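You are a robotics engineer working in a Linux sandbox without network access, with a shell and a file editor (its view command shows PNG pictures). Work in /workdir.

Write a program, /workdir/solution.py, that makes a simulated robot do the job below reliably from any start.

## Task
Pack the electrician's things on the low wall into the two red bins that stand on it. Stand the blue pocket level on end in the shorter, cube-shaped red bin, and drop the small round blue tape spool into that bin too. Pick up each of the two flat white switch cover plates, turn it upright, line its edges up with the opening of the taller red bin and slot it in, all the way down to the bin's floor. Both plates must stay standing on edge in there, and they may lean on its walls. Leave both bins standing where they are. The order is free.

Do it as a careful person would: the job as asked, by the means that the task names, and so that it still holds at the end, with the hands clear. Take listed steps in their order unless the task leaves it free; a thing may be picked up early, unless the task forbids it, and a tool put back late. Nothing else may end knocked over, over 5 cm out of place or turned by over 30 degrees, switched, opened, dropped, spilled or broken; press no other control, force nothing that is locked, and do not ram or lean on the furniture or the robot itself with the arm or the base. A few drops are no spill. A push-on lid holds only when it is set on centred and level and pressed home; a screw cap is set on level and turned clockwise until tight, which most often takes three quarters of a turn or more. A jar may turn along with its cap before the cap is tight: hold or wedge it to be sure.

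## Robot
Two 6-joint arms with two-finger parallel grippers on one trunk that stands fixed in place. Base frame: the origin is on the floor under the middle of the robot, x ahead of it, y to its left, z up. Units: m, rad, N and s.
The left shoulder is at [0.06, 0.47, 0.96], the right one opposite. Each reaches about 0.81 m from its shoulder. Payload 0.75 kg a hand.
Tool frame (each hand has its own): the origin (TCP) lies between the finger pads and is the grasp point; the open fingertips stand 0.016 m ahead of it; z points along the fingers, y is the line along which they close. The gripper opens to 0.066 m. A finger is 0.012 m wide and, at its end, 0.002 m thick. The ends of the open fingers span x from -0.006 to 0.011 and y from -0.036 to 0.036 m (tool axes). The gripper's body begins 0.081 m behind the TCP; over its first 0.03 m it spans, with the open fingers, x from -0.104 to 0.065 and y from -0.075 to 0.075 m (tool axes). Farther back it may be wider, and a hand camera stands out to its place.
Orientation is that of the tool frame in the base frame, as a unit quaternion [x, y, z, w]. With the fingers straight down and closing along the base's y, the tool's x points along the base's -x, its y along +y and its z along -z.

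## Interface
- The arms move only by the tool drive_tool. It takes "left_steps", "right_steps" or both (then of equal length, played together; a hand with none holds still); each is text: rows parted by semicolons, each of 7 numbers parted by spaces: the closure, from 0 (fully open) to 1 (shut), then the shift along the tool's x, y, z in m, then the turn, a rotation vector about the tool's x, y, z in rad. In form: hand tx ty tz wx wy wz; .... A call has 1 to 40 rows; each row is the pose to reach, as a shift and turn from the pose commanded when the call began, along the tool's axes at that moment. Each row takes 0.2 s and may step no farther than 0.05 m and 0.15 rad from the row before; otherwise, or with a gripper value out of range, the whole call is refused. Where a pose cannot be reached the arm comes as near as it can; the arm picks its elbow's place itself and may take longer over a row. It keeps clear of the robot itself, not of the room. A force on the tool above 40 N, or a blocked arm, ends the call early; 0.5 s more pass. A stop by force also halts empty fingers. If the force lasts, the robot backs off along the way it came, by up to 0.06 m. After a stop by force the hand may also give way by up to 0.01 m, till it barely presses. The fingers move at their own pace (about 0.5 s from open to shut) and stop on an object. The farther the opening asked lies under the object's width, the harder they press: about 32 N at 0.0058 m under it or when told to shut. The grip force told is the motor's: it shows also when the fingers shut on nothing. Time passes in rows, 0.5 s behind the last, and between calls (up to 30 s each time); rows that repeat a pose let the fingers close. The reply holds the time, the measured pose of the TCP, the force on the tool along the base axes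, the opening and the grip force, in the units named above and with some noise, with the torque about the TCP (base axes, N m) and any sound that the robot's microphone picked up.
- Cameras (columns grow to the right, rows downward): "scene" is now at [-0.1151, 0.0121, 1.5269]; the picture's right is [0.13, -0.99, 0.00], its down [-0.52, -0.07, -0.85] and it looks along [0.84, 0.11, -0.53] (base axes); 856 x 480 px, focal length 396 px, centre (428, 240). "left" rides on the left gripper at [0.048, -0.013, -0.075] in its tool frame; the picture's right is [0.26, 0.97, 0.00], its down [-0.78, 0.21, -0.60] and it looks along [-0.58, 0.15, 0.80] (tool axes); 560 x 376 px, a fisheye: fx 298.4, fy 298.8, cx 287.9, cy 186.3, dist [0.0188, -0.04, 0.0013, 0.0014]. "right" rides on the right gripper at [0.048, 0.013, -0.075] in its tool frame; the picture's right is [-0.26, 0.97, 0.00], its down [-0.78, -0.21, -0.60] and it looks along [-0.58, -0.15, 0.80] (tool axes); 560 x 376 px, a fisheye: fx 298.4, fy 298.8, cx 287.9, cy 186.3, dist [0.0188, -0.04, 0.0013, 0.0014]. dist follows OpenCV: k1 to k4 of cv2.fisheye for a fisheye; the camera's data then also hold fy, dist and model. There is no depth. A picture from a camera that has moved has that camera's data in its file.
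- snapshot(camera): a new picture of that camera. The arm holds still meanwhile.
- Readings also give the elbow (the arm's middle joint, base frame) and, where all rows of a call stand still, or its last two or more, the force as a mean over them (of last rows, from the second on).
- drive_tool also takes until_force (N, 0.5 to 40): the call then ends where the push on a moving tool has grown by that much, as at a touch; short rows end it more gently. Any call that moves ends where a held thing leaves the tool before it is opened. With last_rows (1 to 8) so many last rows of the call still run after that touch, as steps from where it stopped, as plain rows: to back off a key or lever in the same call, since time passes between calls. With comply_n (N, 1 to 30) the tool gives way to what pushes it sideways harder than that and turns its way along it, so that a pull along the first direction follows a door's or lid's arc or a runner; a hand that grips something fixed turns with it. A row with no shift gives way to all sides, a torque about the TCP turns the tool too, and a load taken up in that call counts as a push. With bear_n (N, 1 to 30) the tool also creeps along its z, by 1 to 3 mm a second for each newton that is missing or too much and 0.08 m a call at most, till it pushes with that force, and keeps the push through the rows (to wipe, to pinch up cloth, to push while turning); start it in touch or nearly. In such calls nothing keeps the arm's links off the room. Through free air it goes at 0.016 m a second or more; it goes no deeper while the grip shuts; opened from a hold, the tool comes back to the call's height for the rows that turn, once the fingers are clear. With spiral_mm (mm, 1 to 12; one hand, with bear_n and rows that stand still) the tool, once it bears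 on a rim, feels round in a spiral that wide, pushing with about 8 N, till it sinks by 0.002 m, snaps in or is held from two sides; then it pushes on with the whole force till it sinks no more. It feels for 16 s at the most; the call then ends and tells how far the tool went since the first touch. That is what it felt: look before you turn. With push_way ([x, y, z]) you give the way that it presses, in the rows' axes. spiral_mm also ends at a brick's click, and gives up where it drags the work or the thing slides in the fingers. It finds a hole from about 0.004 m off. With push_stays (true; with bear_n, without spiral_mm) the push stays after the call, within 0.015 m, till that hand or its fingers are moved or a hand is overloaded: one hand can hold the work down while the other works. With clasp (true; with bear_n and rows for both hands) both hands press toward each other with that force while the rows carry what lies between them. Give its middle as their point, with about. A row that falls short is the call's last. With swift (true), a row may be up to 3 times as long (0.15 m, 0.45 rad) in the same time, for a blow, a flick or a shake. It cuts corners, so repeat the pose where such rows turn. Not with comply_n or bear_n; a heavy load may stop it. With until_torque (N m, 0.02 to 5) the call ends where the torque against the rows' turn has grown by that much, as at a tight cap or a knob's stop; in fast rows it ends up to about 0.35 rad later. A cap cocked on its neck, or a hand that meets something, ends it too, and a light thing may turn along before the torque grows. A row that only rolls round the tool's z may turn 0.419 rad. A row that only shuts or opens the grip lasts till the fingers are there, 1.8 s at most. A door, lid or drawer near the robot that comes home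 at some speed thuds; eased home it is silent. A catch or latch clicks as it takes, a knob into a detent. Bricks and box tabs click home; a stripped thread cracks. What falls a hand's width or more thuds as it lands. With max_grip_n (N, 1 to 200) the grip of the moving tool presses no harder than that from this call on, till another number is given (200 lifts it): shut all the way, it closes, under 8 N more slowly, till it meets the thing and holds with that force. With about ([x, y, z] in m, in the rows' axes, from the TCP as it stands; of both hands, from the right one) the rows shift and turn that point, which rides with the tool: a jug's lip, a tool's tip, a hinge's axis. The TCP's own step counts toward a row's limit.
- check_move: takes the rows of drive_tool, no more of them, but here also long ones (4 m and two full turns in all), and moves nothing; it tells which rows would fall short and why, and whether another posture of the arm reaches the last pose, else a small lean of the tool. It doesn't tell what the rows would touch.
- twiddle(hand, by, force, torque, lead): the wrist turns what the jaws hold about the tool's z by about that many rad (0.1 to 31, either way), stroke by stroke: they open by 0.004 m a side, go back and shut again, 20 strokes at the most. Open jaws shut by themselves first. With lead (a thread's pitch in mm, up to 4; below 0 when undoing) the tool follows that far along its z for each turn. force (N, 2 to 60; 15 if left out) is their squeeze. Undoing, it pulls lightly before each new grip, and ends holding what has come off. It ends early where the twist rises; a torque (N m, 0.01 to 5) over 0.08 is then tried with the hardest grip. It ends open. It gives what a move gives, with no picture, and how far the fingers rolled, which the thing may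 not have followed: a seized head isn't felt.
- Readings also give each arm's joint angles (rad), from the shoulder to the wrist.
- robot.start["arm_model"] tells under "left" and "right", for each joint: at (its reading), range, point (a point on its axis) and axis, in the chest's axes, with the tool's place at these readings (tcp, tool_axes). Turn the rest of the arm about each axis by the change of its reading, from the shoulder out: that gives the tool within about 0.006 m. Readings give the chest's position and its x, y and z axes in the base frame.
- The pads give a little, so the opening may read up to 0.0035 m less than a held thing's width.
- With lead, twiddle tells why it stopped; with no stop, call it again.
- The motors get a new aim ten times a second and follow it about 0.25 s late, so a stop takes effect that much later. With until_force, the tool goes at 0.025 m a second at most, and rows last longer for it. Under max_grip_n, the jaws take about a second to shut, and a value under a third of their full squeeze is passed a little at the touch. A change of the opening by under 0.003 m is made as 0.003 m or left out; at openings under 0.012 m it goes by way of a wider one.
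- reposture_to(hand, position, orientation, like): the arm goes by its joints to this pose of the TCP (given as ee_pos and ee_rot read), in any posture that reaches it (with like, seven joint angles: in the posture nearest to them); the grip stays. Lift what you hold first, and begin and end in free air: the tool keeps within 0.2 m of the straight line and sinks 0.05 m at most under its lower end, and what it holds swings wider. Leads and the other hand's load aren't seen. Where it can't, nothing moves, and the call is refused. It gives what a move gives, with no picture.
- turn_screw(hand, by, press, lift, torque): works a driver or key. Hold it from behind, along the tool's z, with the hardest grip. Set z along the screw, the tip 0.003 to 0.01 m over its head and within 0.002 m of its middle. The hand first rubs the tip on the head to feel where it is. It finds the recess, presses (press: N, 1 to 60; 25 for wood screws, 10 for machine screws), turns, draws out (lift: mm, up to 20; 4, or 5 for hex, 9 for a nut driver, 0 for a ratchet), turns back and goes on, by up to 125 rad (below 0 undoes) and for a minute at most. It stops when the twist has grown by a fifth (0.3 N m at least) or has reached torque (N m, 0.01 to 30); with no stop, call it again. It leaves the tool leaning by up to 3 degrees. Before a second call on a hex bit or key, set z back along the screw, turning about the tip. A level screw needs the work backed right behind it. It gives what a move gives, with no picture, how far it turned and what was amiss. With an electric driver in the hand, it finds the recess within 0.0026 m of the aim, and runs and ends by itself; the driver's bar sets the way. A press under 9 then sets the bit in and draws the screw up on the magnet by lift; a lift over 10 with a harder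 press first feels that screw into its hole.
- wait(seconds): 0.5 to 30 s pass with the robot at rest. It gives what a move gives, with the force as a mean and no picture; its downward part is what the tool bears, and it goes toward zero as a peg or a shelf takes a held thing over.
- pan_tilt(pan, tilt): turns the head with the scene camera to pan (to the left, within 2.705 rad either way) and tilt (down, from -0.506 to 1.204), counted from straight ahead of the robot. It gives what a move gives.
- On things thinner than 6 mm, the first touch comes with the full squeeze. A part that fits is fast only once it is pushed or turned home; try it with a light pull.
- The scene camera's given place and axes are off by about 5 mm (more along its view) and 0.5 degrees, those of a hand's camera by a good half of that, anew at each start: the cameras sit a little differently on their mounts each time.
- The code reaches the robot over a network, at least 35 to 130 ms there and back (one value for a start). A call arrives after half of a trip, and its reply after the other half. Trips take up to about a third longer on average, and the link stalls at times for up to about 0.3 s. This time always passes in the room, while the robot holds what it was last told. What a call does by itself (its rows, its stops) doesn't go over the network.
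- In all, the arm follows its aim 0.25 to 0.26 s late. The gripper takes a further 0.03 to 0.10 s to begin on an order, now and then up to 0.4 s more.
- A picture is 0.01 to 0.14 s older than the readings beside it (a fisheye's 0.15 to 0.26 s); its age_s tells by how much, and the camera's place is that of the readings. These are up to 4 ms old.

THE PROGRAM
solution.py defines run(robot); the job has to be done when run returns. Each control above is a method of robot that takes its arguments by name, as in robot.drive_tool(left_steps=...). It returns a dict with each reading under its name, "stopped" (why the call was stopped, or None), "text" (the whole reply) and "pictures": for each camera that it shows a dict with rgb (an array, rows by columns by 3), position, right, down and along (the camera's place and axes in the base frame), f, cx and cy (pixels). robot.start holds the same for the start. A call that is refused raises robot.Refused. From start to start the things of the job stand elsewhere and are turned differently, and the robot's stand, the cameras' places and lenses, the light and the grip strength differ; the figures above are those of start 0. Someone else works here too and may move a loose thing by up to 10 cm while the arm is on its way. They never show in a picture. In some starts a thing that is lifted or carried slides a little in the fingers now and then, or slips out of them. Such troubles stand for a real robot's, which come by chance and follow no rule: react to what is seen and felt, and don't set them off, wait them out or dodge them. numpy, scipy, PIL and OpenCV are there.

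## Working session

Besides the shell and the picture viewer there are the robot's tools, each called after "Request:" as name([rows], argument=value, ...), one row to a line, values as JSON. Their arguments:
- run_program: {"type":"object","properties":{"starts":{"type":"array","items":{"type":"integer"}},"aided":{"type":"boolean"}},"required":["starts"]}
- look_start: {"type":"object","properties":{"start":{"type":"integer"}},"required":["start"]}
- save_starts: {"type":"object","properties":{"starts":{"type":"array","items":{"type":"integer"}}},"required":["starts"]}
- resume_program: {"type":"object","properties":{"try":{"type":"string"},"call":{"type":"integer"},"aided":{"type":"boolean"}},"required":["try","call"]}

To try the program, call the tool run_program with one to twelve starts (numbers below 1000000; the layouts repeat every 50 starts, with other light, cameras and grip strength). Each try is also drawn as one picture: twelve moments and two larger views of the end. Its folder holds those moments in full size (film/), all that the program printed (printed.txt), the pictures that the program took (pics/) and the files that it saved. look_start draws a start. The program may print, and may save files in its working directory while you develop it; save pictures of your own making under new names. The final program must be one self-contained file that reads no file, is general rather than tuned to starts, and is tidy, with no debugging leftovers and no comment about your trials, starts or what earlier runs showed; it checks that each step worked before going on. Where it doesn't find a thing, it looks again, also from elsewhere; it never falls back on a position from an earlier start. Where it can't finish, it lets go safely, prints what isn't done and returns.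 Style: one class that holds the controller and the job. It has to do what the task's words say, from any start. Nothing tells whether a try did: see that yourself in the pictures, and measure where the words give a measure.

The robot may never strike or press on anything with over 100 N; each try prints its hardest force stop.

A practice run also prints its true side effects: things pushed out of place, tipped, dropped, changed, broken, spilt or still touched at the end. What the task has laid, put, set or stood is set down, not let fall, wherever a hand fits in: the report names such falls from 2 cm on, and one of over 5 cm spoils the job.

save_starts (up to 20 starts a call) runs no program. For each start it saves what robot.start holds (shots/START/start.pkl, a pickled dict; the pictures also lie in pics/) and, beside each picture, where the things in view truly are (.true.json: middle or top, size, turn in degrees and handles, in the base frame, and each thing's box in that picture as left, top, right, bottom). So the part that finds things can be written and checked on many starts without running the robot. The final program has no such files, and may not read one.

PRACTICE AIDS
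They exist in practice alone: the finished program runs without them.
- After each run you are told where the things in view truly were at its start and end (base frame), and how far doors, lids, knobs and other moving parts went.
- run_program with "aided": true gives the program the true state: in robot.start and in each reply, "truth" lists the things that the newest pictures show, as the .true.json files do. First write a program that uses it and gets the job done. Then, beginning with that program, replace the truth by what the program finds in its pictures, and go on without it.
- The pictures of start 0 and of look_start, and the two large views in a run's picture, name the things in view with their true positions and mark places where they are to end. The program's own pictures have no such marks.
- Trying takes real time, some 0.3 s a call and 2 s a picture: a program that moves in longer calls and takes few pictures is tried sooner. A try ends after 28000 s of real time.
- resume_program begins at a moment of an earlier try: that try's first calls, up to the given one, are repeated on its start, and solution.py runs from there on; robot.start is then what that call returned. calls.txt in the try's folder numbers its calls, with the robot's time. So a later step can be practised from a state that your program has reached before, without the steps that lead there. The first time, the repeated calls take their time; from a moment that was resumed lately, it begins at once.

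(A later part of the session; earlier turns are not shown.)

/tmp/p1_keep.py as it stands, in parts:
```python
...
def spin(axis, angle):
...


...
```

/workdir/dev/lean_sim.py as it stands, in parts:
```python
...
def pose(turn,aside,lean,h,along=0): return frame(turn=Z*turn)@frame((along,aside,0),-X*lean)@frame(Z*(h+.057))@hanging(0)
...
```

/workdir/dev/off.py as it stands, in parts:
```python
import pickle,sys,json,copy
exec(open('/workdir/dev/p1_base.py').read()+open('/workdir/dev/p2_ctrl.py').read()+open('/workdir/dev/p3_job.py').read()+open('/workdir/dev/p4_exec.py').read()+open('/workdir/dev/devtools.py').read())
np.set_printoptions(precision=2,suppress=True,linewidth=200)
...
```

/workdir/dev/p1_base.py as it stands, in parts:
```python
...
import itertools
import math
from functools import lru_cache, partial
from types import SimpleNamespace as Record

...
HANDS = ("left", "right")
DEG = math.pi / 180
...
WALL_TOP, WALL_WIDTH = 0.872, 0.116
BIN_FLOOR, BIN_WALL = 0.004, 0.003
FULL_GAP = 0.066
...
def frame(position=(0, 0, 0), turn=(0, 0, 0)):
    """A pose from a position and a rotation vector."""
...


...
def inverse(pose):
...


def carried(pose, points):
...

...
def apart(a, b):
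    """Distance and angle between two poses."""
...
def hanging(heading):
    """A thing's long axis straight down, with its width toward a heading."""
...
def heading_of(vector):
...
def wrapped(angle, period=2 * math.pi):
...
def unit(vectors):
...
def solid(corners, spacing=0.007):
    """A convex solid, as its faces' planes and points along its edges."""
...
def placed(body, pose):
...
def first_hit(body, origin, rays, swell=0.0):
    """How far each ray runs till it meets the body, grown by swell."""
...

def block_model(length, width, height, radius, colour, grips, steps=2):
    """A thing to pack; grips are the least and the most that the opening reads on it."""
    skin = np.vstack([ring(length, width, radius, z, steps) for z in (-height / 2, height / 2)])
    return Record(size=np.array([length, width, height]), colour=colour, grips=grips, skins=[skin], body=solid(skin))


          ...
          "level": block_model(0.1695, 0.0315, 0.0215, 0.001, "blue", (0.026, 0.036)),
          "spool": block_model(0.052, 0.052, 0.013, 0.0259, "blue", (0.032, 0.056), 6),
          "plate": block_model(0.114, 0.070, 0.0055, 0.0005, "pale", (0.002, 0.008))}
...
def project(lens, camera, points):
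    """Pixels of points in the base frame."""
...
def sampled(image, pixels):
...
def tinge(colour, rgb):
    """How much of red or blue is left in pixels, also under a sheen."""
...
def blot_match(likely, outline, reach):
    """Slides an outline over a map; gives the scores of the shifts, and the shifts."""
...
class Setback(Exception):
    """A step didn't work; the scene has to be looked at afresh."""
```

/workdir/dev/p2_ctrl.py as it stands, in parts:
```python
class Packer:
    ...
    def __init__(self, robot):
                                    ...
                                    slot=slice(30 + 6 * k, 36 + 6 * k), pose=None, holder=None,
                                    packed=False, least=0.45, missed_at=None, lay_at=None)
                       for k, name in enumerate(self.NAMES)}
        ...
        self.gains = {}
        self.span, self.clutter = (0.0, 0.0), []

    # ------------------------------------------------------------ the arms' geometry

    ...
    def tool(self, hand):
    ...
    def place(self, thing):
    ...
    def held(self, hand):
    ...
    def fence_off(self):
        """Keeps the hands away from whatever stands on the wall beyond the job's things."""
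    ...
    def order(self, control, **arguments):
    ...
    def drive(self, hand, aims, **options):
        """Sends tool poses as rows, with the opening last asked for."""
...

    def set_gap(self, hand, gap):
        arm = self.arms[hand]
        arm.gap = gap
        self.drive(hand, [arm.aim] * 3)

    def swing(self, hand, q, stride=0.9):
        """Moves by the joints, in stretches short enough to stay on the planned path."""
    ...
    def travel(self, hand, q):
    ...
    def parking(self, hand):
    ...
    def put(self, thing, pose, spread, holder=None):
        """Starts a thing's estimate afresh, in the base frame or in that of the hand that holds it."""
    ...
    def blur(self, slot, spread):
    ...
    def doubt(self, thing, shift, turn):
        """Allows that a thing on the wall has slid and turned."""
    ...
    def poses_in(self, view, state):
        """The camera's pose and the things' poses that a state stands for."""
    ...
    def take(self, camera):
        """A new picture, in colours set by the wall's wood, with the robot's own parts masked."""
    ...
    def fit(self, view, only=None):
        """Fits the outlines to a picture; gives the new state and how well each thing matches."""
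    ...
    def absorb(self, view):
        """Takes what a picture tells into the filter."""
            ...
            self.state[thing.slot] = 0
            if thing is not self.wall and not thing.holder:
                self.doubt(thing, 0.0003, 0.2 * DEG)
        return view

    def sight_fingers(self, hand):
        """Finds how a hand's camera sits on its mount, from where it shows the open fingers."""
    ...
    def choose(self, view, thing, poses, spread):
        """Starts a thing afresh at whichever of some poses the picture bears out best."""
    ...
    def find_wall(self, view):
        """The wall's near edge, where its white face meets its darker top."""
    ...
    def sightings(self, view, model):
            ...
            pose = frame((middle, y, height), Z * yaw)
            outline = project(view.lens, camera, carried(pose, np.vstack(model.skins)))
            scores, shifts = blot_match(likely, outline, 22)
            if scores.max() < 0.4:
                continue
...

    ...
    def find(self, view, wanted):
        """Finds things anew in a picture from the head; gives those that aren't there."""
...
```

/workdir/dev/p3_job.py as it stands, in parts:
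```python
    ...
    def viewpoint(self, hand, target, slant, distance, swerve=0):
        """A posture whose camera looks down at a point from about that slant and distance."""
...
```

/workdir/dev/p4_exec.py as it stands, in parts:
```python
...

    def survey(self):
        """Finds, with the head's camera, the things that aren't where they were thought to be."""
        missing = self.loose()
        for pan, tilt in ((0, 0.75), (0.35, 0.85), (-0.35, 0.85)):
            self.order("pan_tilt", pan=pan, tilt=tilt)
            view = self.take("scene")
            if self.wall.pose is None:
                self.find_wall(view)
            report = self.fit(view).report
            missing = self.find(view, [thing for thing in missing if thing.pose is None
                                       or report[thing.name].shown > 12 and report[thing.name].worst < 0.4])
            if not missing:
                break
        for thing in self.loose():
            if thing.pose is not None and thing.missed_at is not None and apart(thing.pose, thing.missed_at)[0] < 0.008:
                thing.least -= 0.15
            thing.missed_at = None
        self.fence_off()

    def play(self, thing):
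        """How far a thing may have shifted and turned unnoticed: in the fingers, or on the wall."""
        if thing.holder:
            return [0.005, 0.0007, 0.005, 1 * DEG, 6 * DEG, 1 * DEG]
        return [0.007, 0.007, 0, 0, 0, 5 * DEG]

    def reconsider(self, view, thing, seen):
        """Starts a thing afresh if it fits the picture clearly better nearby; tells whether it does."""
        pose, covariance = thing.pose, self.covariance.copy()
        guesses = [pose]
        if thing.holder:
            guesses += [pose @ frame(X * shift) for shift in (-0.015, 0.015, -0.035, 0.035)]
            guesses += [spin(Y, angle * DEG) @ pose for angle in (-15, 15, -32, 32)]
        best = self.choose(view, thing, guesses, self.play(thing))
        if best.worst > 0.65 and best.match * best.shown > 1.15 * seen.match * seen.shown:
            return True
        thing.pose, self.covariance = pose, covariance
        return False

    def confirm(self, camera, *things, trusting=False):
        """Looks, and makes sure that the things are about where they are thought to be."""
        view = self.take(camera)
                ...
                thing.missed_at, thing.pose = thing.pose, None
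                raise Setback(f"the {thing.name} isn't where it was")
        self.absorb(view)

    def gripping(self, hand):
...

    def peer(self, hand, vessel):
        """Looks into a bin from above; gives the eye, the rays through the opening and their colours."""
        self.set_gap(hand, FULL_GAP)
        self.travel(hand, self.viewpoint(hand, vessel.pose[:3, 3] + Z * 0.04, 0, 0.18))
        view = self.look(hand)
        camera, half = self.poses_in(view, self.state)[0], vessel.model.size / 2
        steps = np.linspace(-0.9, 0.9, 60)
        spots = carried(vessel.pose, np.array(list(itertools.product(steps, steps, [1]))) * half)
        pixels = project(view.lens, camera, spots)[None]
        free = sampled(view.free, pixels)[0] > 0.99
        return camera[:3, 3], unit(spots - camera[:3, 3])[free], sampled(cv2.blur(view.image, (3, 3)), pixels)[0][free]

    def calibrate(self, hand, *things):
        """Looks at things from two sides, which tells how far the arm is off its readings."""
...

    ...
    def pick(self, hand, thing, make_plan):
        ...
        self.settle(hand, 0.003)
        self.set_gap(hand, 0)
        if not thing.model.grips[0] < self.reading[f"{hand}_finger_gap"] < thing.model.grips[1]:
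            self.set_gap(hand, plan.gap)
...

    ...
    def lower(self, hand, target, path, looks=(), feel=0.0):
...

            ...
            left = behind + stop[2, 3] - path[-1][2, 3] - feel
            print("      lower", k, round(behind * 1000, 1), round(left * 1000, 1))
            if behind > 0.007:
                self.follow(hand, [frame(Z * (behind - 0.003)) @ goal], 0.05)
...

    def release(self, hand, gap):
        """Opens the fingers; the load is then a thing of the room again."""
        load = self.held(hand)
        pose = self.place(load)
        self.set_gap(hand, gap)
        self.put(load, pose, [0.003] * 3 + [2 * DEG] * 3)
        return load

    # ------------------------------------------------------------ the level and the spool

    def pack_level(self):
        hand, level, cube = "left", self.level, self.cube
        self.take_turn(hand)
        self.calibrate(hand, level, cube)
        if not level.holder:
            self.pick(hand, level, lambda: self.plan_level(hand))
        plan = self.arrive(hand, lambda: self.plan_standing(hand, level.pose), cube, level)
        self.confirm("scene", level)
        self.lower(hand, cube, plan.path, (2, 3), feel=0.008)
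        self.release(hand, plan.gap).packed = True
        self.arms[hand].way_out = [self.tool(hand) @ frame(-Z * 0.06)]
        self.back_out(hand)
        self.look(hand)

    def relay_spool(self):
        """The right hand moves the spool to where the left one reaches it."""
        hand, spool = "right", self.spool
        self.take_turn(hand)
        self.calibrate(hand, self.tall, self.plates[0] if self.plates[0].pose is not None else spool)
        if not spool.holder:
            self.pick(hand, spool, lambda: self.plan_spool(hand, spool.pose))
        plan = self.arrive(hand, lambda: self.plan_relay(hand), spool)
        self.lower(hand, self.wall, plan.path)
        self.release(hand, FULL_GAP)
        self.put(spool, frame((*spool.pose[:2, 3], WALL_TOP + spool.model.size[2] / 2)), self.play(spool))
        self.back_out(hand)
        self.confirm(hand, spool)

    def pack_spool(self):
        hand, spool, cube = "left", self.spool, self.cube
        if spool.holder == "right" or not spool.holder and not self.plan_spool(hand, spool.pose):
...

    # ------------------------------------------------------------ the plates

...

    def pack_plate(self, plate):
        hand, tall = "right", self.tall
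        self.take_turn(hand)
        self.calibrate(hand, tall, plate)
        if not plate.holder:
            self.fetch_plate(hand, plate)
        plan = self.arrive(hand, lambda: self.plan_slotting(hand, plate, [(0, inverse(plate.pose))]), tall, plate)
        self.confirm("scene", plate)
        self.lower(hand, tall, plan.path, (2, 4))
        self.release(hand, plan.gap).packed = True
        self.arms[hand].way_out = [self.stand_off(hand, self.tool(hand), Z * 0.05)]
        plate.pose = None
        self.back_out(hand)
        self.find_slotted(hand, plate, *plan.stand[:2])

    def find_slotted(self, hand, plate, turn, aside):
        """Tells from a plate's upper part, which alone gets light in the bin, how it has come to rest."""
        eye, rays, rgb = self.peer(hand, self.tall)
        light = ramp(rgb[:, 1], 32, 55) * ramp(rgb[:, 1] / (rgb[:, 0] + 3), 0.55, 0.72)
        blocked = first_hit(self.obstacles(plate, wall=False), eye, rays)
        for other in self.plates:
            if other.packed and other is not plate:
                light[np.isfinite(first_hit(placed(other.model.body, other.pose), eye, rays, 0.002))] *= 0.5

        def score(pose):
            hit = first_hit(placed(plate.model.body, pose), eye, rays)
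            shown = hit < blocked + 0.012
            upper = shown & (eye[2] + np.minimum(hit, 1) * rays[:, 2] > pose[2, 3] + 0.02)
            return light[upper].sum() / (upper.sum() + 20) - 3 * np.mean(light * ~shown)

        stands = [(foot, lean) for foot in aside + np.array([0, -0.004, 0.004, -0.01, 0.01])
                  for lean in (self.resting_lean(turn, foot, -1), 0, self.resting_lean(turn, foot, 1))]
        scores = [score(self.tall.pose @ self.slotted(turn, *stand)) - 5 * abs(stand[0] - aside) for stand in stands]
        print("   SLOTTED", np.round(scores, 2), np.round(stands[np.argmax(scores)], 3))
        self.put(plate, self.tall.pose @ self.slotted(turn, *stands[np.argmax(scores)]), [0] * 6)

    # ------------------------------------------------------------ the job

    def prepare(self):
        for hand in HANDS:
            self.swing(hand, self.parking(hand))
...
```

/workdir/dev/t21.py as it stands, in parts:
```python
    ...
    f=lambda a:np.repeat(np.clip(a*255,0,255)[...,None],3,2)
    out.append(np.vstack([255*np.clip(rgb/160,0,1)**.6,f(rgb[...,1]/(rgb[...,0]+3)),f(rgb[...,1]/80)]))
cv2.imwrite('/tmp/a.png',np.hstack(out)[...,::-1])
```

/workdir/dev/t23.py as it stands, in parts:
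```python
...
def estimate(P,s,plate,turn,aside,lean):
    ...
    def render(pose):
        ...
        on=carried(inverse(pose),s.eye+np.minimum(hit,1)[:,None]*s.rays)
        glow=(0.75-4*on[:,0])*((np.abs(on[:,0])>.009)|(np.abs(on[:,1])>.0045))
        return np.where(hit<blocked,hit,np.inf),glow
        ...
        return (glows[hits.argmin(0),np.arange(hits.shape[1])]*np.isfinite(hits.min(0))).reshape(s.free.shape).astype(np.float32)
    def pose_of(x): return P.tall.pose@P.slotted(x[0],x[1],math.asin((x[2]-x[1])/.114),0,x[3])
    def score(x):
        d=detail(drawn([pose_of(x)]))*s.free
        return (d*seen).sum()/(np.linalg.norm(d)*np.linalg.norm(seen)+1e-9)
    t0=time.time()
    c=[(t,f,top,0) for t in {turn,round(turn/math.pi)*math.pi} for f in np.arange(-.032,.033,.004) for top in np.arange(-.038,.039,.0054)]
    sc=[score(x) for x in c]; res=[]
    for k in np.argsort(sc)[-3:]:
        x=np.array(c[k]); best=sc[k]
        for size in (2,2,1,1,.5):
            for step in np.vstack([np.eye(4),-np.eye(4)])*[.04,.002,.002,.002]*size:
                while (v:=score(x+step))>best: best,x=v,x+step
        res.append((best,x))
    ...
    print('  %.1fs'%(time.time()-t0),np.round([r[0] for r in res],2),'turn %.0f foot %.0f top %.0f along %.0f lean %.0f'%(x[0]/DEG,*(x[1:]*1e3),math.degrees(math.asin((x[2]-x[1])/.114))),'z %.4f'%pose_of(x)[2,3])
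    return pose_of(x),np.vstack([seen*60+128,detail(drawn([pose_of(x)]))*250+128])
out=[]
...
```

View /tmp/a.png

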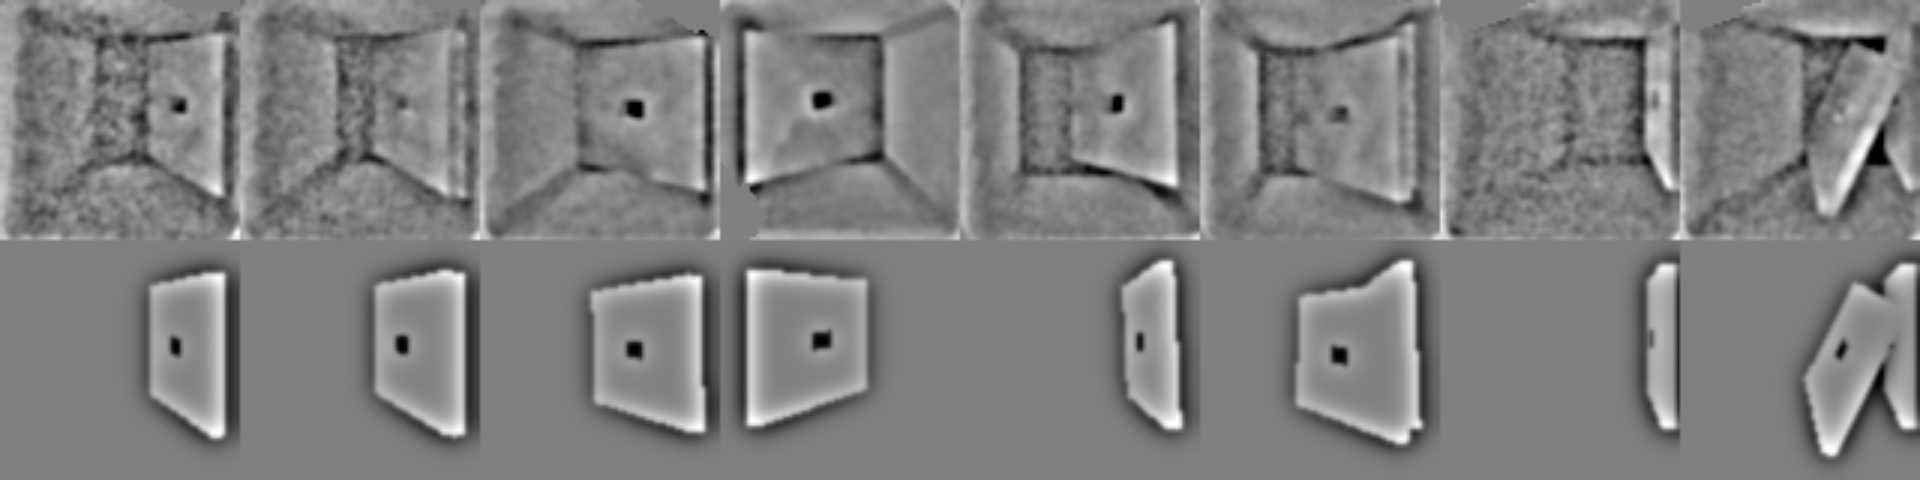

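```bash
cd /workdir/dev; python3 - <<'EOF'
s=open('t23.py').read()
s=s.replace("glow=(0.75-4*on[:,0])*((np.abs(on[:,0])>.009)|(np.abs(on[:,1])>.0045))","glow=np.where(on[:,0]<-.0569,.55,0.62-7*on[:,0])-1.3*((np.abs(on[:,0])<.008)&(np.abs(on[:,1])<.004)&(not others))")
open('t23.py','w').write(s)
EOF
python3 t23.py
```

```text
015_start0 36 [[0.555, -0.145, 0.93]]
  0.3s [0.48 0.45 0.45] turn 0 foot -2 top 34 along 0 lean 19 z 0.9300
015_start0 62 [[0.555, -0.144, 0.93], [0.562, -0.143, 0.93]]
  0.3s [0.46 0.46 0.46] turn 0 foot -11 top 32 along 0 lean 22 z 0.9287
015_start1 35 [[0.571, -0.187, 0.922]]
  0.3s [0.5 0.5 0.5] turn 181 foot 24 top -33 along 0 lean -30 z 0.9255
015_start3 49 [[0.555, -0.093, 0.922]]
  0.5s [0.54 0.54 0.55] turn 0 foot 25 top -34 along -2 lean -31 z 0.9248
015_start4 53 [[0.552, -0.255, 0.93]]
  0.3s [0.51 0.37 0.37] turn 187 foot 0 top -37 along 0 lean -19 z 0.9299
015_start4 78 [[0.552, -0.255, 0.93], [0.559, -0.249, 0.93]]
  0.3s [0.3 0.3 0.3] turn 180 foot 13 top -34 along -2 lean -24 z 0.9280
015_start14 40 [[0.55, -0.073, 0.932]]
  0.5s [0.5  0.57 0.57] turn 0 foot 12 top 38 along -4 lean 13 z 0.9315
015_start14 65 [[0.55, -0.073, 0.932], [0.568, -0.053, 0.93]]
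  0.5s [0.52 0.52 0.52] turn -30 foot -16 top 25 along 3 lean 21 z 0.9292
```

```bash
cd /workdir/dev; python3 - <<'EOF'
s=open('t23.py').read()
a=s.index("    def pose_of(x)"); b=s.index("    return pose_of(x),")
s=s[:a]+'''    def pose_of(x):
        turn,foot,side=x; axes=np.abs(spin(Z,turn)[:2,:2])+1e-6; half=plate.model.size/2
        top=np.min((P.tall.model.size[:2]/2-BIN_WALL-.001-axes[:,0]*half[1])/axes[:,1])-half[2]*(1+2*len(others))
        return P.tall.pose@P.slotted(turn,foot,math.asin((side*top-foot)/.114) if side else 0)
    def score(x):
        d=detail(drawn([pose_of(x)]))*s.free
        return (d*seen).sum()/(np.linalg.norm(d)*np.linalg.norm(seen)+1e-9)
    t0=time.time()
    c=list(itertools.product(round(turn/math.pi)*math.pi+np.arange(-60,61,4)*DEG,np.arange(-.033,.034,.003),(-1,0,1)))
    sc=np.array([score(x) for x in c]); x=c[np.argmax(sc)]; T=pose_of(x)
    print('  %.1fs'%(time.time()-t0),'%.2f'%sc.max(),'turn %.0f foot %.0f side %d lean %.0f'%(x[0]/DEG,x[1]*1e3,x[2],math.degrees(math.acos(abs(T[2,0])))),'z %.4f'%T[2,3],'next',[(round(c[k][0]/DEG),round(c[k][1]*1e3),c[k][2],round(sc[k],2)) for k in np.argsort(-sc) if abs(c[k][1]-x[1])>.007 or c[k][2]!=x[2]][:2])
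'''+s[b:]
open('t23.py','w').write(s)
EOF
python3 t23.py
```

```text
015_start0 36 [[0.555, -0.145, 0.93]]
  1.9s 0.45 turn 0 foot -3 side 1 lean 21 z 0.9293 next [(-4, 6, 1, np.float32(0.32)), (0, 6, 1, np.float32(0.32))]
015_start0 62 [[0.555, -0.144, 0.93], [0.562, -0.143, 0.93]]
  1.8s 0.36 turn 0 foot -12 side 1 lean 23 z 0.9286 next [(0, -3, 1, np.float32(0.31)), (0, 0, 1, np.float32(0.31))]
015_start1 35 [[0.571, -0.187, 0.922]]
  1.7s 0.42 turn 184 foot 27 side -1 lean 33 z 0.9239 next [(192, -30, 1, np.float32(0.33)), (196, -30, 1, np.float32(0.33))]
015_start3 49 [[0.555, -0.093, 0.922]]
  1.7s 0.50 turn -4 foot 24 side -1 lean 31 z 0.9248 next [(-4, 33, -1, np.float32(0.39)), (0, 33, -1, np.float32(0.39))]
015_start4 53 [[0.552, -0.255, 0.93]]
  1.7s 0.39 turn 184 foot -3 side -1 lean 16 z 0.9307 next [(184, -27, -1, np.float32(0.36)), (184, -30, -1, np.float32(0.35))]
015_start4 78 [[0.552, -0.255, 0.93], [0.559, -0.249, 0.93]]
  2.0s 0.37 turn 180 foot -0 side -1 lean 16 z 0.9307 next [(180, -9, -1, np.float32(0.34)), (180, -12, -1, np.float32(0.34))]
015_start14 40 [[0.55, -0.073, 0.932]]
  1.8s 0.50 turn 4 foot 12 side 1 lean 12 z 0.9318 next [(4, 30, 0, np.float32(0.41)), (0, 30, 0, np.float32(0.4))]
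015_start14 65 [[0.55, -0.073, 0.932], [0.568, -0.053, 0.93]]
  1.7s 0.45 turn -24 foot 12 side 1 lean 4 z 0.9329 next [(-20, 15, 0, np.float32(0.43)), (-24, 15, 0, np.float32(0.4))]
```

```bash
cd /workdir/dev; for s in 0 3 4 5 14; do grep -B1 SPOOL ../runs/015_start$s/printed.txt | cut -c1-100; done
```

```text
 v21 c87 left sur 7 cube 0.82/107 (1,-2,0,0°); leve 0.72/77 (2,-2,-1,40°);
   SPOOL 0.0025738117 0.7176336096027437 3499
 v22 c96 left sur 7 tall 0.59/4; cube 0.81/114 (9,1,1,0°); leve 0.55/86 (11,0,-1,72°);
   SPOOL 0.030769886 0.7738577212261423 3458
 v31 c137 left sur 23 cube 0.75/112 (6,6,1,1°); leve 0.72/58 (8,4,-2,49°);
   SPOOL 0.00028869868 0.7407722884724588 3522
 v21 c93 left sur 2 cube 0.86/110 (3,3,1,-0°); leve 0.78/81 (3,3,-1,56°);
   SPOOL 0.015142683 0.7241574624752195 3531
 v21 c92 left sur 11 cube 0.83/115 (3,5,1,-0°); leve 0.72/73 (4,7,-3,32°);
   SPOOL 0.01146056 0.7954802259887006 3540
```

```bash
cd /workdir/dev; sed -i 's|f(rgb\[...,1\]/(rgb\[...,0\]+3)),f(rgb\[...,1\]/80)|f(.5+2*tinge("blue",rgb)),f(likeness("blue",rgb))|' t21.py; python3 t21.py c 015_start0:21 015_start3:22 015_start4:31 015_start5:21 015_start14:21 015_start1:14 2>/dev/null
```

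```text
015_start0:21 eye [-56.46  17.42 254.18]
015_start3:22 eye [-17.97  15.5  257.61]
015_start4:31 eye [-42.02  36.16 257.56]
015_start5:21 eye [-54.11  14.22 256.94]
015_start14:21 eye [-36.58   5.33 256.38]
015_start1:14 eye [-84.39 -10.43 182.88]
```

View /tmp/a.png

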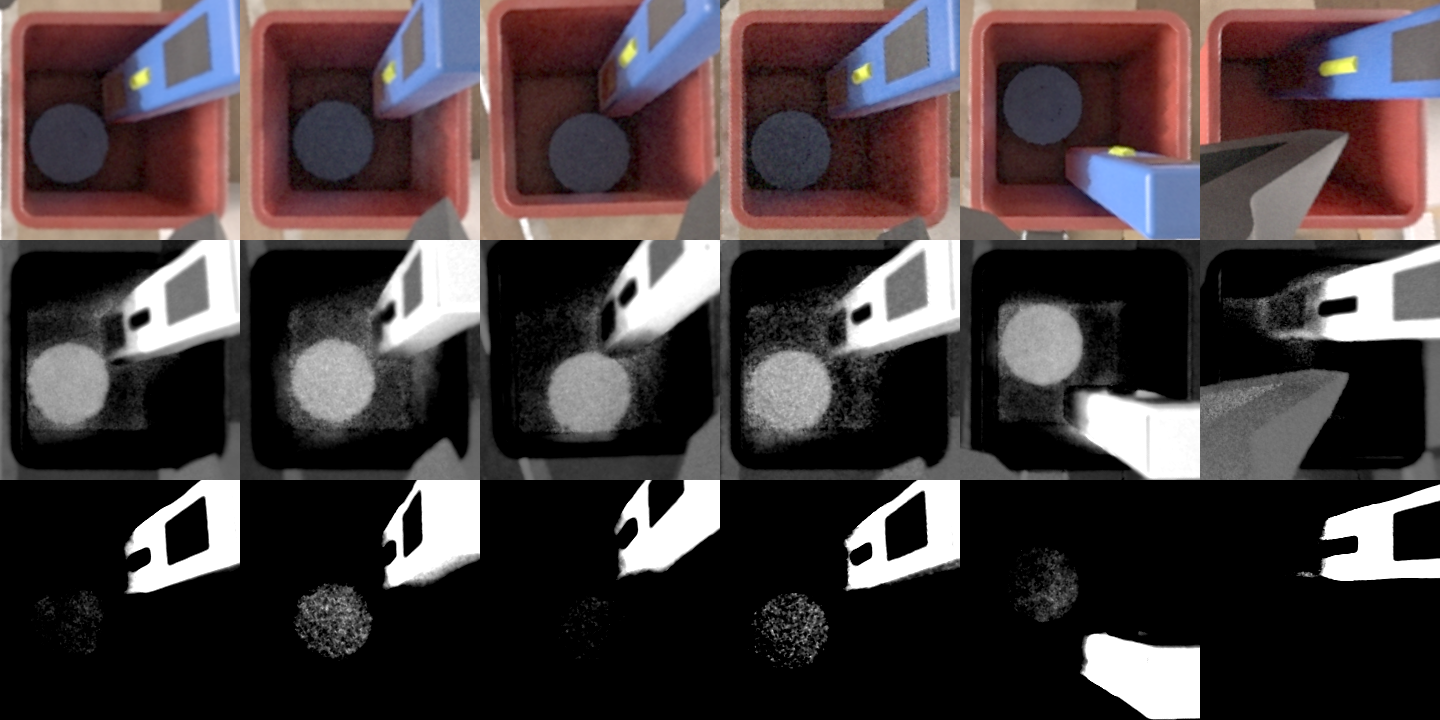

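```bash
cd /workdir/dev; cp p4_exec.py p4_old.py; python3 - <<'EOF'
s=open('p4_exec.py').read()

# --- survey
a=s.index("    def survey(self):"); b=s.index("    def play(self")
s=s[:a]+'''    def survey(self):
        """Finds the things that aren't where they were thought to be: with the head, then with the hands."""
        missing, bins = self.loose(), [(vessel, vessel.pose) for vessel in (self.cube, self.tall)]
        for pan, tilt in ((0, 0.75), (0.35, 0.85), (-0.35, 0.85), (0, 0.6)):
            self.order("pan_tilt", pan=pan, tilt=tilt)
            view = self.take("scene")
            if self.wall.pose is None:
                self.find_wall(view)
            report = self.fit(view).report
            missing = self.find(view, [thing for thing in missing if thing.pose is None
                                       or report[thing.name].shown > 12 and report[thing.name].worst < 0.4])
            if all(thing.searches > 1 for thing in missing):
                break
        if pan:
            self.order("pan_tilt", pan=0, tilt=0.75)
        for vessel, before in bins:
            self.carry_contents(vessel, before)
        self.fence_off()
        for hand in HANDS:
            self.search(hand, [thing for thing in missing if thing.pose is None and thing.searches < 2])
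        for thing in self.loose():
            if thing.pose is None:
                thing.searches += 1
            elif thing.missed_at is not None and apart(thing.pose, thing.missed_at)[0] < 0.008:
                thing.least -= 0.15
            thing.missed_at = None
        self.fence_off()

    def search(self, hand, missing):
        """Looks along the wall for things with a hand's camera."""
        if not missing or self.held(hand):
            return
        for share in (0.9, 0.5, 0.1):
            spot = carried(self.wall.pose, np.array([WALL_WIDTH / 2, share * self.arms[hand].shoulder[1], 0]))
            with suppress(Setback):
                self.travel(hand, self.viewpoint(hand, spot, 15, 0.33))
                missing = self.find(self.take(hand), missing)
            if not missing:
                break
        self.park(hand)

    def carry_contents(self, vessel, before):
        """What is packed goes along with a bin that has been found in another place."""
        before = vessel.missed_at if before is None else before
        if before is None or vessel.pose is None:
            return
        turn = heading_of(vessel.pose[:3, 0]) - heading_of(before[:3, 0])
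        turn = wrapped(turn, math.pi if vessel is self.tall else math.pi / 2)
        for thing in self.plates if vessel is self.tall else [self.level]:
            if thing.packed:
                thing.pose = frame(vessel.pose[:3, 3], Z * turn) @ frame(-before[:3, 3]) @ thing.pose

'''+s[b:]

# --- peer
a=s.index("    def peer(self"); b=s.index("    def calibrate(self")
s=s[:a]+'''    def peer(self, hand, vessel):
        """Looks into a bin from above; gives the picture with a grid of rays through the opening."""
        self.set_gap(hand, FULL_GAP)
        self.travel(hand, self.viewpoint(hand, vessel.pose[:3, 3] + Z * 0.04, 0, 0.18))
        view = self.confirm(hand, vessel)
        camera, steps = self.poses_in(view, self.state)[0], np.linspace(-0.46, 0.46, 80)
        spots = carried(vessel.pose, np.array(list(itertools.product(steps, steps, [0.5]))) * vessel.model.size)
        pixels = project(view.lens, camera, spots).reshape(len(steps), len(steps), 2)
        return Record(view=view, eye=camera[:3, 3], rays=unit(spots - camera[:3, 3]),
                      free=sampled(view.free, pixels) > 0.99, rgb=sampled(cv2.blur(view.image, (2, 2)), pixels))

'''+s[b:]
s=s.replace('''                raise Setback(f"the {thing.name} isn't where it was")
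        self.absorb(view)
''','''                raise Setback(f"the {thing.name} isn't where it was")
        return self.absorb(view)
''')
s=s.replace('''        self.set_gap(hand, 0)
        if not thing.model.grips[0]''','''        for force in thing.model.squeezes:
            self.set_gap(hand, 0, max_grip_n=force)
        if not thing.model.grips[0]''')
s=s.replace('''            print("      lower", k, round(behind * 1000, 1), round(left * 1000, 1))\n''','')

a=s.index("    def release(self"); 
s=s[:a]+'''    def release(self, hand, gap):
        """Opens the fingers; the load is then a thing of the room again."""
        load = self.held(hand)
        pose = self.place(load)
        self.set_gap(hand, gap)
        self.put(load, pose, [0.003] * 3 + [2 * DEG] * 3)
        return load

    def put_in(self, hand, vessel, plan, looks, feel=0.0):
        """Lowers the load into a bin and lets go. One that slips out on the way down is looked for in the bin, too."""
        try:
            self.lower(hand, vessel, plan.path, looks, feel)
        except Setback:
            if self.gripping(hand):
                raise
        self.release(hand, plan.gap).packed = True

    def put_back(self, hand):
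        """Sets a load that can't be packed down where it was picked up."""
        load = self.held(hand)
        down = load.lay_at @ inverse(load.pose)
        poses = [self.stand_off(hand, down, Z * 0.04), down]
        entry = self.entry(hand, poses)
        if not entry:
            raise Setback(f"no way found to put the {load.name} back")
        self.travel(hand, entry.q)
        self.lower(hand, self.wall, [inverse(self.wall.pose) @ pose @ load.pose for pose in poses])
        self.release(hand, min(FULL_GAP, self.reading[f"{hand}_finger_gap"] + 0.025))
        self.arms[hand].way_out = [self.stand_off(hand, down, -0.045 * down[:3, 2])]
        self.back_out(hand)

    # ------------------------------------------------------------ the level and the spool

    def pack_level(self):
        hand, level, cube = "left", self.level, self.cube
        self.take_turn(hand)
        if not level.packed:
            self.calibrate(hand, level, cube)
            if not level.holder:
                self.pick(hand, level, lambda: self.plan_level(hand))
            plan = self.arrive(hand, lambda: self.plan_standing(hand, level.pose), cube, level)
            self.confirm("scene", level)
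            self.put_in(hand, cube, plan, (2, 3), feel=0.008)
            level.pose = cube.pose @ plan.path[-1]
            self.arms[hand].way_out = [self.stand_off(hand, self.tool(hand), -0.06 * self.tool(hand)[:3, 2])]
            self.back_out(hand)
        self.find_standing(self.peer(hand, cube).view)

    def find_standing(self, view):
        """Makes sure that the level is in the cube bin, and finds out how it stands there."""
        level, cube, spread = self.level, self.cube, [0.003, 0.003, 0.001] + [3 * DEG] * 3
        stood, length = level.pose, level.model.size[0]
        if self.choose(view, level, [stood], spread).match < 0.5:
            foot = np.array([*carried(stood, X * length / 2)[:2], WALL_TOP + BIN_FLOOR])
            guesses = [stood]
            for heading, roll in itertools.product(np.arange(0, 360, 20) * DEG, (0, math.pi / 2)):
                way, spot = cube.pose[:3, :2].T @ spin(Z, heading)[:3, 0], carried(inverse(cube.pose), foot)[:2]
                reach = np.min((cube.model.size[:2] / 2 - 0.016 - spot * np.sign(way)) / (np.abs(way) + 1e-6))
                guesses.append(frame(foot, Z * heading) @ spin(Y, math.atan2(reach, cube.model.size[2]))
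                               @ frame(Z * length / 2) @ hanging(roll))
            if self.choose(view, level, guesses, spread).match < 0.4:
                level.packed, level.pose = False, None
                raise Setback("the level isn't seen in the cube bin")
        self.absorb(view)

    def relay_spool(self):
        """The right hand moves the spool to where the left one reaches it."""
        hand, spool = "right", self.spool
        self.take_turn(hand)
        self.calibrate(hand, *[thing for thing in (self.tall, spool) if thing.pose is not None and not thing.holder])
        if not spool.holder:
            self.pick(hand, spool, lambda: self.plan_spool(hand, spool.pose))
        plan = self.arrive(hand, lambda: self.plan_relay(hand), spool)
        self.lower(hand, self.wall, plan.path)
        self.release(hand, FULL_GAP)
        self.put(spool, frame((*spool.pose[:2, 3], WALL_TOP + spool.model.size[2] / 2)), self.play(spool))
        self.back_out(hand)
        self.confirm(hand, spool)

    def pack_spool(self):
        hand, spool, cube = "left", self.spool, self.cube
        if spool.holder == "right" or not (spool.holder or spool.packed or self.plan_spool(hand, spool.pose)):
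            self.relay_spool()
        self.take_turn(hand)
        if not spool.packed:
            self.calibrate(hand, cube)
            if not spool.holder:
                self.pick(hand, spool, lambda: self.plan_spool(hand, spool.pose))
            self.put_in(hand, cube, self.arrive(hand, lambda: self.plan_drop(hand), cube, spool), (2,))
            spool.pose = None
            self.back_out(hand)
        inside = self.peer(hand, cube)
        if self.level.packed:
            self.find_standing(inside.view)
            beside = np.isinf(first_hit(placed(self.level.model.body, self.level.pose), inside.eye, inside.rays, 0.004))
            inside.free &= beside.reshape(inside.free.shape)
        if np.mean(inside.free & (tinge("blue", cv2.blur(inside.rgb, (3, 3))) > 0)) < 0.012:
            spool.packed = False
            raise Setback("the spool isn't seen in the cube bin")

'''+s[s.index("    # ------------------------------------------------------------ the plates"):]

a=s.index("    def pack_plate(self")
s=s[:a]+'''    def pack_plate(self, plate):
        hand, tall = "right", self.tall
        self.take_turn(hand)
        if not plate.packed:
            self.calibrate(hand, tall, plate)
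            if not plate.holder:
                self.fetch_plate(hand, plate)
            plan = self.arrive(hand, lambda: self.plan_slotting(hand, plate, [(0, inverse(plate.pose))]), tall, plate)
            self.confirm("scene", plate)
            self.put_in(hand, tall, plan, (2, 4))
            plate.stand = plan.stand
            self.put(plate, tall.pose @ self.slotted(*plan.stand), [0] * 6)
            above = self.stand_off(hand, self.tool(hand), Z * 0.055)
            self.arms[hand].way_out = [above, self.stand_off(hand, above, Z * 0.01 - 0.04 * self.toward(hand, above))]
            self.back_out(hand)
        self.find_slotted(self.peer(hand, tall), plate)

    def find_slotted(self, inside, plate):
        """Makes sure that a plate is in the tall bin, and finds out how it has come to rest."""
        tall, half, (turn, aside, lean) = self.tall, plate.model.size / 2, plate.stand
        others = [other for other in self.plates if other.packed and other is not plate]
        walls = first_hit(placed(tall.model.body, tall.pose), inside.eye, inside.rays)

        def detail(picture):
            fine = (cv2.GaussianBlur(picture, None, 0.8) - cv2.GaussianBlur(picture, None, 4)) * inside.free
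            return unit(fine.ravel())

        def drawn(pose):
            """How far the rays run to a plate, and its shade there: fading downward, with a dark slot."""
            hit = first_hit(placed(plate.model.body, pose), inside.eye, inside.rays)
            spots = carried(inverse(pose), inside.eye + np.minimum(hit, 1)[:, None] * inside.rays)
            slot = np.all(np.abs(spots[:, :2]) < (0.008, 0.004), axis=1) & (not others)
            return hit, (0.62 - 7 * spots[:, 0] - 1.3 * slot) * (hit < walls)

        def resting(turn, foot, side):
            axes = np.abs(spin(Z, turn)[:2, :2]) + 1e-6
            top = np.min((tall.model.size[:2] / 2 - BIN_WALL - axes[:, 0] * half[1]) / axes[:, 1]) - half[2] * (1.5 + 2 * len(others))
            return tall.pose @ self.slotted(turn, foot, abs(side) * math.asin((side * top - foot) / (2 * half[0])))

        def score(turn, foot, side):
            found = []
            for more, shift in itertools.product((-3 * DEG, 0, 3 * DEG), (-0.004, 0, 0.004)):
                hits, shades = map(np.array, zip(drawn(resting(turn + more, foot + shift, side)), *behind))
                shade = np.take_along_axis(shades, hits.argmin(0)[None], 0)
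                found.append(seen @ detail(shade.reshape(inside.free.shape)))
            return max(found)

        seen, behind = detail(np.sqrt(inside.rgb[..., 1])), [drawn(other.pose) for other in others]
        square, side = round(turn / math.pi) * math.pi, int(np.sign(lean))
        outcomes = {(square, -0.031 * way, way): 0.04 for way in (-1, 1)}
        for angle, foot, way in itertools.product((turn, square), aside + np.array([0, -0.012, 0.012]), (-1, 0, 1)):
            outcomes[angle, foot, way] = 0.03 * (angle != turn) + 0.05 * (foot != aside) + 0.04 * (way != side)
        scores = {outcome: score(*outcome) for outcome in outcomes}
        best = max(outcomes, key=lambda outcome: scores[outcome] - outcomes[outcome])
        self.note = scores[best], best
        if scores[best] < 0.2:
            plate.packed, plate.pose = False, None
            raise Setback(f"the {plate.name} isn't seen in the tall bin")
        self.put(plate, resting(*best), [0] * 6)

    # ------------------------------------------------------------ the job

    def prepare(self):
        for hand in HANDS:
            self.swing(hand, self.parking(hand))
            self.sight_fingers(hand)

    def recover(self):
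        """Gets the hands out of tight places and finds out where the things are."""
        for hand in HANDS:
            load = self.held(hand)
            if load and not self.gripping(hand):
                load.pose = load.holder = None
            self.back_out(hand)
            if not self.held(hand):
                self.set_gap(hand, FULL_GAP) if self.arms[hand].gap == 0 else None
                self.park(hand)
        self.survey()

    def persist(self, step, tries):
        """Tries a step till it works, looking at everything afresh after each setback."""
        for _ in range(tries):
            try:
                if self.upset:
                    self.recover()
                self.upset = False
                return step()
            except (Setback, self.robot.Refused) as setback:
                print(f"Setback: {setback}")
                self.upset = True
        return None

    def pack(self, thing):
        vessel = self.cube if thing.model.colour == "blue" else self.tall
        for needed in (vessel, thing):
            if needed.pose is None and not needed.packed:
                raise Setback(f"the {needed.name} isn't found")
        if thing is self.level:
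            self.pack_level()
        elif thing is self.spool:
            self.pack_spool()
        else:
            self.pack_plate(thing)
        thing.done = True

    def empty_hands(self):
        for hand in HANDS:
            if self.held(hand):
                self.put_back(hand)

    def clear_hands(self):
        self.empty_hands()
        for hand in HANDS:
            self.park(hand)

    def work(self):
        self.persist(self.prepare, 3)
        self.upset = True
        for _ in range(2):
            self.persist(lambda: None, 2)
            plates = sorted(self.plates, key=lambda plate: 0 if plate.pose is None else -1 - plate.pose[1, 3])
            for thing in (self.level, self.spool, *plates):
                if not thing.done:
                    self.persist(partial(self.pack, thing), 4)
                    self.persist(self.empty_hands, 3)
        self.persist(self.clear_hands, 3)
        for thing in (self.level, self.spool, *self.plates):
            if not (thing.done and thing.packed):
                print(f"Not done: the {thing.name} isn't packed.")
            elif thing.pose is not None and abs(thing.pose[2, 0]) < math.cos(30 * DEG):
                print(f"The {thing.name} is in its bin, but has come to lean by over 30 degrees.")
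'''
s=s.replace('''                self.set_gap(hand, FULL_GAP) if self.arms[hand].gap == 0 else None
''','''                if self.arms[hand].gap == 0:
                    self.set_gap(hand, FULL_GAP)
''')
open('p4_exec.py','w').write(s)

s=open('p1_base.py').read()
s=s.replace("import math\n","import math\nfrom contextlib import suppress\n")
s=s.replace('''def block_model(length, width, height, radius, colour, grips, steps=2):
    """A thing to pack; grips are the least and the most that the opening reads on it."""''','''def block_model(length, width, height, radius, colour, grips, squeezes=(200,), steps=2):
    """A thing to pack; grips are the least and the most that the opening reads on it, squeezes the grip's forces in turn."""''')
s=s.replace("colour=colour, grips=grips, skins=[skin], body=solid(skin))","colour=colour, grips=grips, squeezes=squeezes,\n                  skins=[skin], body=solid(skin))")
s=s.replace('(0.032, 0.056), 6)','(0.036, 0.056), (5, 20), 6)')
open('p1_base.py','w').write(s)

s=open('p2_ctrl.py').read()
s=s.replace("packed=False, least=0.45, missed_at=None, lay_at=None)","packed=False, done=False, least=0.45, searches=0,\n                                    missed_at=None, lay_at=None, stand=None)")
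s=s.replace("        self.span, self.clutter = (0.0, 0.0), []\n","        self.span, self.clutter = (0.0, 0.0), []\n        self.upset = False\n")
s=s.replace('''    def set_gap(self, hand, gap):
        arm = self.arms[hand]
        arm.gap = gap
        self.drive(hand, [arm.aim] * 3)''','''    def set_gap(self, hand, gap, **options):
        arm = self.arms[hand]
        arm.gap = gap
        self.drive(hand, [arm.aim] * 3, **options)''')
s=s.replace('''            outline = project(view.lens, camera, carried(pose, np.vstack(model.skins)))
            scores, shifts = blot_match(likely, outline, 22)
''','''            sight = carried(inverse(camera), pose[:3, 3])
            if unit(sight)[2] < 0.65:
                continue
            outline = project(view.lens, camera, carried(pose, np.vstack(model.skins)))
            scores, shifts = blot_match(likely, outline, 22 if view.camera == "scene" else 50)
''')
open('p2_ctrl.py','w').write(s)
EOF
grep -n "def lose_aim" -A6 p2_ctrl.py
```

```text
184:    def lose_aim(self, hand):
185-        """After a stop the arm aims at about where it is."""
186-        arm = self.arms[hand]
187-        arm.goal, arm.ways, arm.trim = self.joints(hand), np.zeros(6), np.zeros(6)
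188-        arm.aim = self.links(hand, arm.goal - self.lag(hand, arm.goal, arm.ways))[2]
189-
190-    def follow(self, hand, poses, speed=0.08):
```

```bash
cd /workdir/dev; python3 - <<'EOF'
s=open('p4_exec.py').read()
a=s.index("    def carry_contents"); b=s.index("    def play(self")
s=s[:a]+'''    def carry_contents(self, vessel, before):
        """What is packed goes along with a bin that has been found anew."""
        if before is None or vessel.pose is None or apart(before, vessel.pose) < (0.005, 0):
            return
        period = math.pi if vessel is self.tall else math.pi / 2
        turn = heading_of(vessel.pose[:3, 0]) - heading_of(before[:3, 0])
        vessel.pose = vessel.pose @ spin(Z, wrapped(turn, period) - turn)
        for thing in self.plates if vessel is self.tall else [self.level]:
            if thing.packed:
                self.stow(thing, thing.inside)

    def stow(self, thing, inside):
        """Notes where a thing stands in its bin."""
        thing.packed, thing.inside = True, inside
        self.put(thing, self.bin_for(thing).pose @ inside, [0] * 6)

    def bin_for(self, thing):
        return self.cube if thing.model.colour == "blue" else self.tall

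'''+s[b:]
s=s.replace("        if before is None or vessel.pose is None or apart(before, vessel.pose) < (0.005, 0):\n","        if before is None or vessel.pose is None:\n")
s=s.replace("bins = self.loose(), [(vessel, vessel.pose) for vessel in (self.cube, self.tall)]","bins = self.loose(), [(vessel, vessel.missed_at if vessel.pose is None else vessel.pose)\n                                       for vessel in (self.cube, self.tall)]")
s=s.replace('''        for vessel, before in bins:
            self.carry_contents(vessel, before)
        self.fence_off()
        for hand in HANDS:
            self.search(hand, [thing for thing in missing if thing.pose is None and thing.searches < 2])
''','''        self.fence_off()
        for hand in HANDS:
            self.search(hand, [thing for thing in missing if thing.pose is None and thing.searches < 2])
        for vessel, before in bins:
            self.carry_contents(vessel, before)
''')
s=s.replace('''        self.release(hand, plan.gap).packed = True

    def put_back''','''        self.stow(self.release(hand, plan.gap), plan.path[-1])

    def put_back''')
s=s.replace("            level.pose = cube.pose @ plan.path[-1]\n","")
s=s.replace("            self.put(plate, tall.pose @ self.slotted(*plan.stand), [0] * 6)\n","")
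s=s.replace('''                raise Setback("the level isn't seen in the cube bin")
        self.absorb(view)
''','''                raise Setback("the level isn't seen in the cube bin")
        level.inside = inverse(cube.pose) @ level.pose
''')
s=s.replace("stood, length = level.pose, level.model.size[0]","stood, length = cube.pose @ level.inside, level.model.size[0]")
s=s.replace("            return tall.pose @ self.slotted(turn, foot, abs(side)","            return self.slotted(turn, foot, abs(side)")
s=s.replace("drawn(resting(turn + more, foot + shift, side))","drawn(tall.pose @ resting(turn + more, foot + shift, side))")
s=s.replace("        self.put(plate, resting(*best), [0] * 6)","        self.stow(plate, resting(*best))")
s=s.replace('''        vessel = self.cube if thing.model.colour == "blue" else self.tall
        for needed in (vessel, thing):''','''        for needed in (self.bin_for(thing), thing):''')
s=s.replace("def put_in(self, hand, vessel, plan, looks, feel=0.0):","def put_in(self, hand, plan, looks, feel=0.0):").replace("self.lower(hand, vessel, plan.path, looks, feel)","self.lower(hand, self.bin_for(self.held(hand)), plan.path, looks, feel)")
s=s.replace("self.put_in(hand, cube, ","self.put_in(hand, ").replace("self.put_in(hand, tall, ","self.put_in(hand, ")
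s=s.replace("            spool.pose = None\n            self.back_out(hand)\n        inside","            spool.pose = None\n            self.back_out(hand)\n        inside")
open('p4_exec.py','w').write(s)
s=open('p2_ctrl.py').read()
s=s.replace("lay_at=None, stand=None)","lay_at=None, stand=None, inside=None)")
s=s.replace('''            if thing is not self.wall and not thing.holder:
                self.doubt(thing, 0.0003, 0.2 * DEG)
''','''            if thing.packed and thing is not self.level and self.tall.pose is not None:
                thing.pose = self.tall.pose @ thing.inside
            elif thing is not self.wall and not thing.holder:
                self.doubt(thing, 0.0003, 0.2 * DEG)
''')
open('p2_ctrl.py','w').write(s)
EOF
cd /workdir; cat > solution.py <<'EOF'
import numpy as np
def run(robot):
    def show(n,r): print(n,r['time_s'],r['right_ee_pos'],r['right_joint angles'],r['right_contact_force'],r['stopped'] if 'stopped' in r else '')
    s=robot.start; show('start',s)
    show('wait',robot.wait(seconds=1))
    r=robot.drive_tool(right_steps='0 0 0 0 0 0 0;0 0 0 0 0 0 0'); show('zero',r)
    r=robot.drive_tool(right_steps='0 0 0 0 0 0 0;0 0 0 0 0 0 0'); show('zero',r)
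    for k in range(3):
        r=robot.reposture_to(hand='right',position=r['right_ee_pos'],orientation=r['right_ee_rot'],like=r['right_joint angles']); show('rep',r)
    print(r['text'])
EOF
```

```text
(no output)
```

Request:
resume_program(try="015_start5", call=156)

```text
start 5: the program ran to its end; ended at 197 s after 6 calls; force stops 0; side effects: none; picture: runs/019_start5/film.png
truly, at the start (base frame, m): pocket level middle [0.57, 0.271, 0.883], turned -87.0 degrees; thread tape spool middle [0.562, 0.087, 0.878], turned 61.0 degrees; switch cover plate middle [0.576, -0.325, 0.875], turned 169.0 degrees; switch cover plate middle [0.56, -0.447, 0.875], turned -90.0 degrees; tall parts bin middle [0.571, -0.123, 0.939], turned -64.0 degrees; shed door key middle [0.531, 0.619, 0.873], turned to -0.0 degrees (shut -22.0, open 22.0); side door key middle [0.57, 0.639, 0.873], turned to 0.0 degrees (shut -22.0, open 22.0); key bunch middle [0.57, 0.557, 0.879], turned -90.0 degrees
truly, at the end (base frame, m): pocket level middle [0.595, 0.396, 0.961], turned -44.0 degrees; parts bin top [0.57, 0.42, 0.876], turned -90.0 degrees; switch cover plate middle [0.558, -0.119, 0.933], turned 180.0 degrees; switch cover plate middle [0.56, -0.447, 0.875], turned -90.0 degrees; tall parts bin middle [0.571, -0.123, 0.939], turned -64.0 degrees; shed door key middle [0.531, 0.619, 0.873], turned to -0.0 degrees (shut -22.0, open 22.0); parts bin middle [0.57, 0.42, 0.919], turned -90.0 degrees; key bunch middle [0.57, 0.557, 0.879], turned -90.0 degrees; side door key middle [0.57, 0.639, 0.873], turned to 0.0 degrees (shut -22.0, open 22.0)
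truly, parts that move: shed door key turns from -22 (shut) to 22 (open) degrees: -0 at the start, -0 to -0 on the way, -0 at the end; side door key turns from -22 (shut) to 22 (open) degrees: 0 at the start, 0 to 0 on the way, 0 at the end; front door key turns from -22 (shut) to 22 (open) degrees: 0 at the start, 0 to 0 on the way, 0 at the end
start 191.1 [0.5494, -0.1179, 1.1015] [0.565, 0.63, 0.0, 0.581, 0.18, 1.422, 0.574] [30.8, 18.4, 14.6] None
wait 192.7 [0.5492, -0.1179, 1.1017] [0.565, 0.628, 0.0, 0.581, 0.18, 1.422, 0.572] [27.4, 17.5, 12.2] None
zero 193.8 [0.5491, -0.1179, 1.1019] [0.565, 0.628, 0.0, 0.583, 0.18, 1.421, 0.572] [26.1, 16.4, 11.2] None
zero 194.8 [0.549, -0.1179, 1.102] [0.565, 0.628, 0.0, 0.583, 0.18, 1.421, 0.572] [24.7, 14.7, 10.4] None
rep 195.7 [0.549, -0.1175, 1.0967] [0.567, 0.635, 0.0, 0.585, 0.173, 1.424, 0.572] [-6.1, -3.2, 0.0] None
rep 196.6 [0.549, -0.1175, 1.0912] [0.567, 0.639, 0.0, 0.593, 0.175, 1.424, 0.572] [5.4, 3.5, 9.5] None
rep 197.4 [0.5496, -0.1173, 1.0845] [0.567, 0.648, 0.0, 0.595, 0.175, 1.426, 0.572] [-11.3, -7.2, -4.2] None
time_s: 197.4
left_ee_pos: [0.2659, 0.5456, 1.1654]
left_ee_rot: [0.015, 1.0, -0.009, 0.004]
left_contact_force: [0.8, 0.6, 0.3]
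left_wrist_torque: [-0.02, 0.0, 0.0]
left_finger_gap: 0.0661
left_gripper_force: 0.2
left_joint angles: [-0.368, -0.4, 0.0, 1.611, 0.019, 1.93, -0.393]
left_elbow: [0.0018, 0.4482, 1.26]
right_ee_pos: [0.5496, -0.1173, 1.0845]
right_ee_rot: [-0.005, 0.969, 0.198, 0.149]
right_contact_force: [-11.3, -7.2, -4.2]
right_wrist_torque: [0.08, -0.06, 0.0]
right_finger_gap: 0.0658
right_gripper_force: 0.2
right_joint angles: [0.567, 0.648, 0.0, 0.595, 0.175, 1.426, 0.572]
right_elbow: [0.253, -0.3469, 1.1629]
chest position: [0.0002, 0.0001, 0.96]
chest axes: [[1.0, 0.0, 0.0], [0.0, 1.0, 0.0], [0.0, 0.0, 1.0]]
head pan, tilt: [0.0, 0.749]
```

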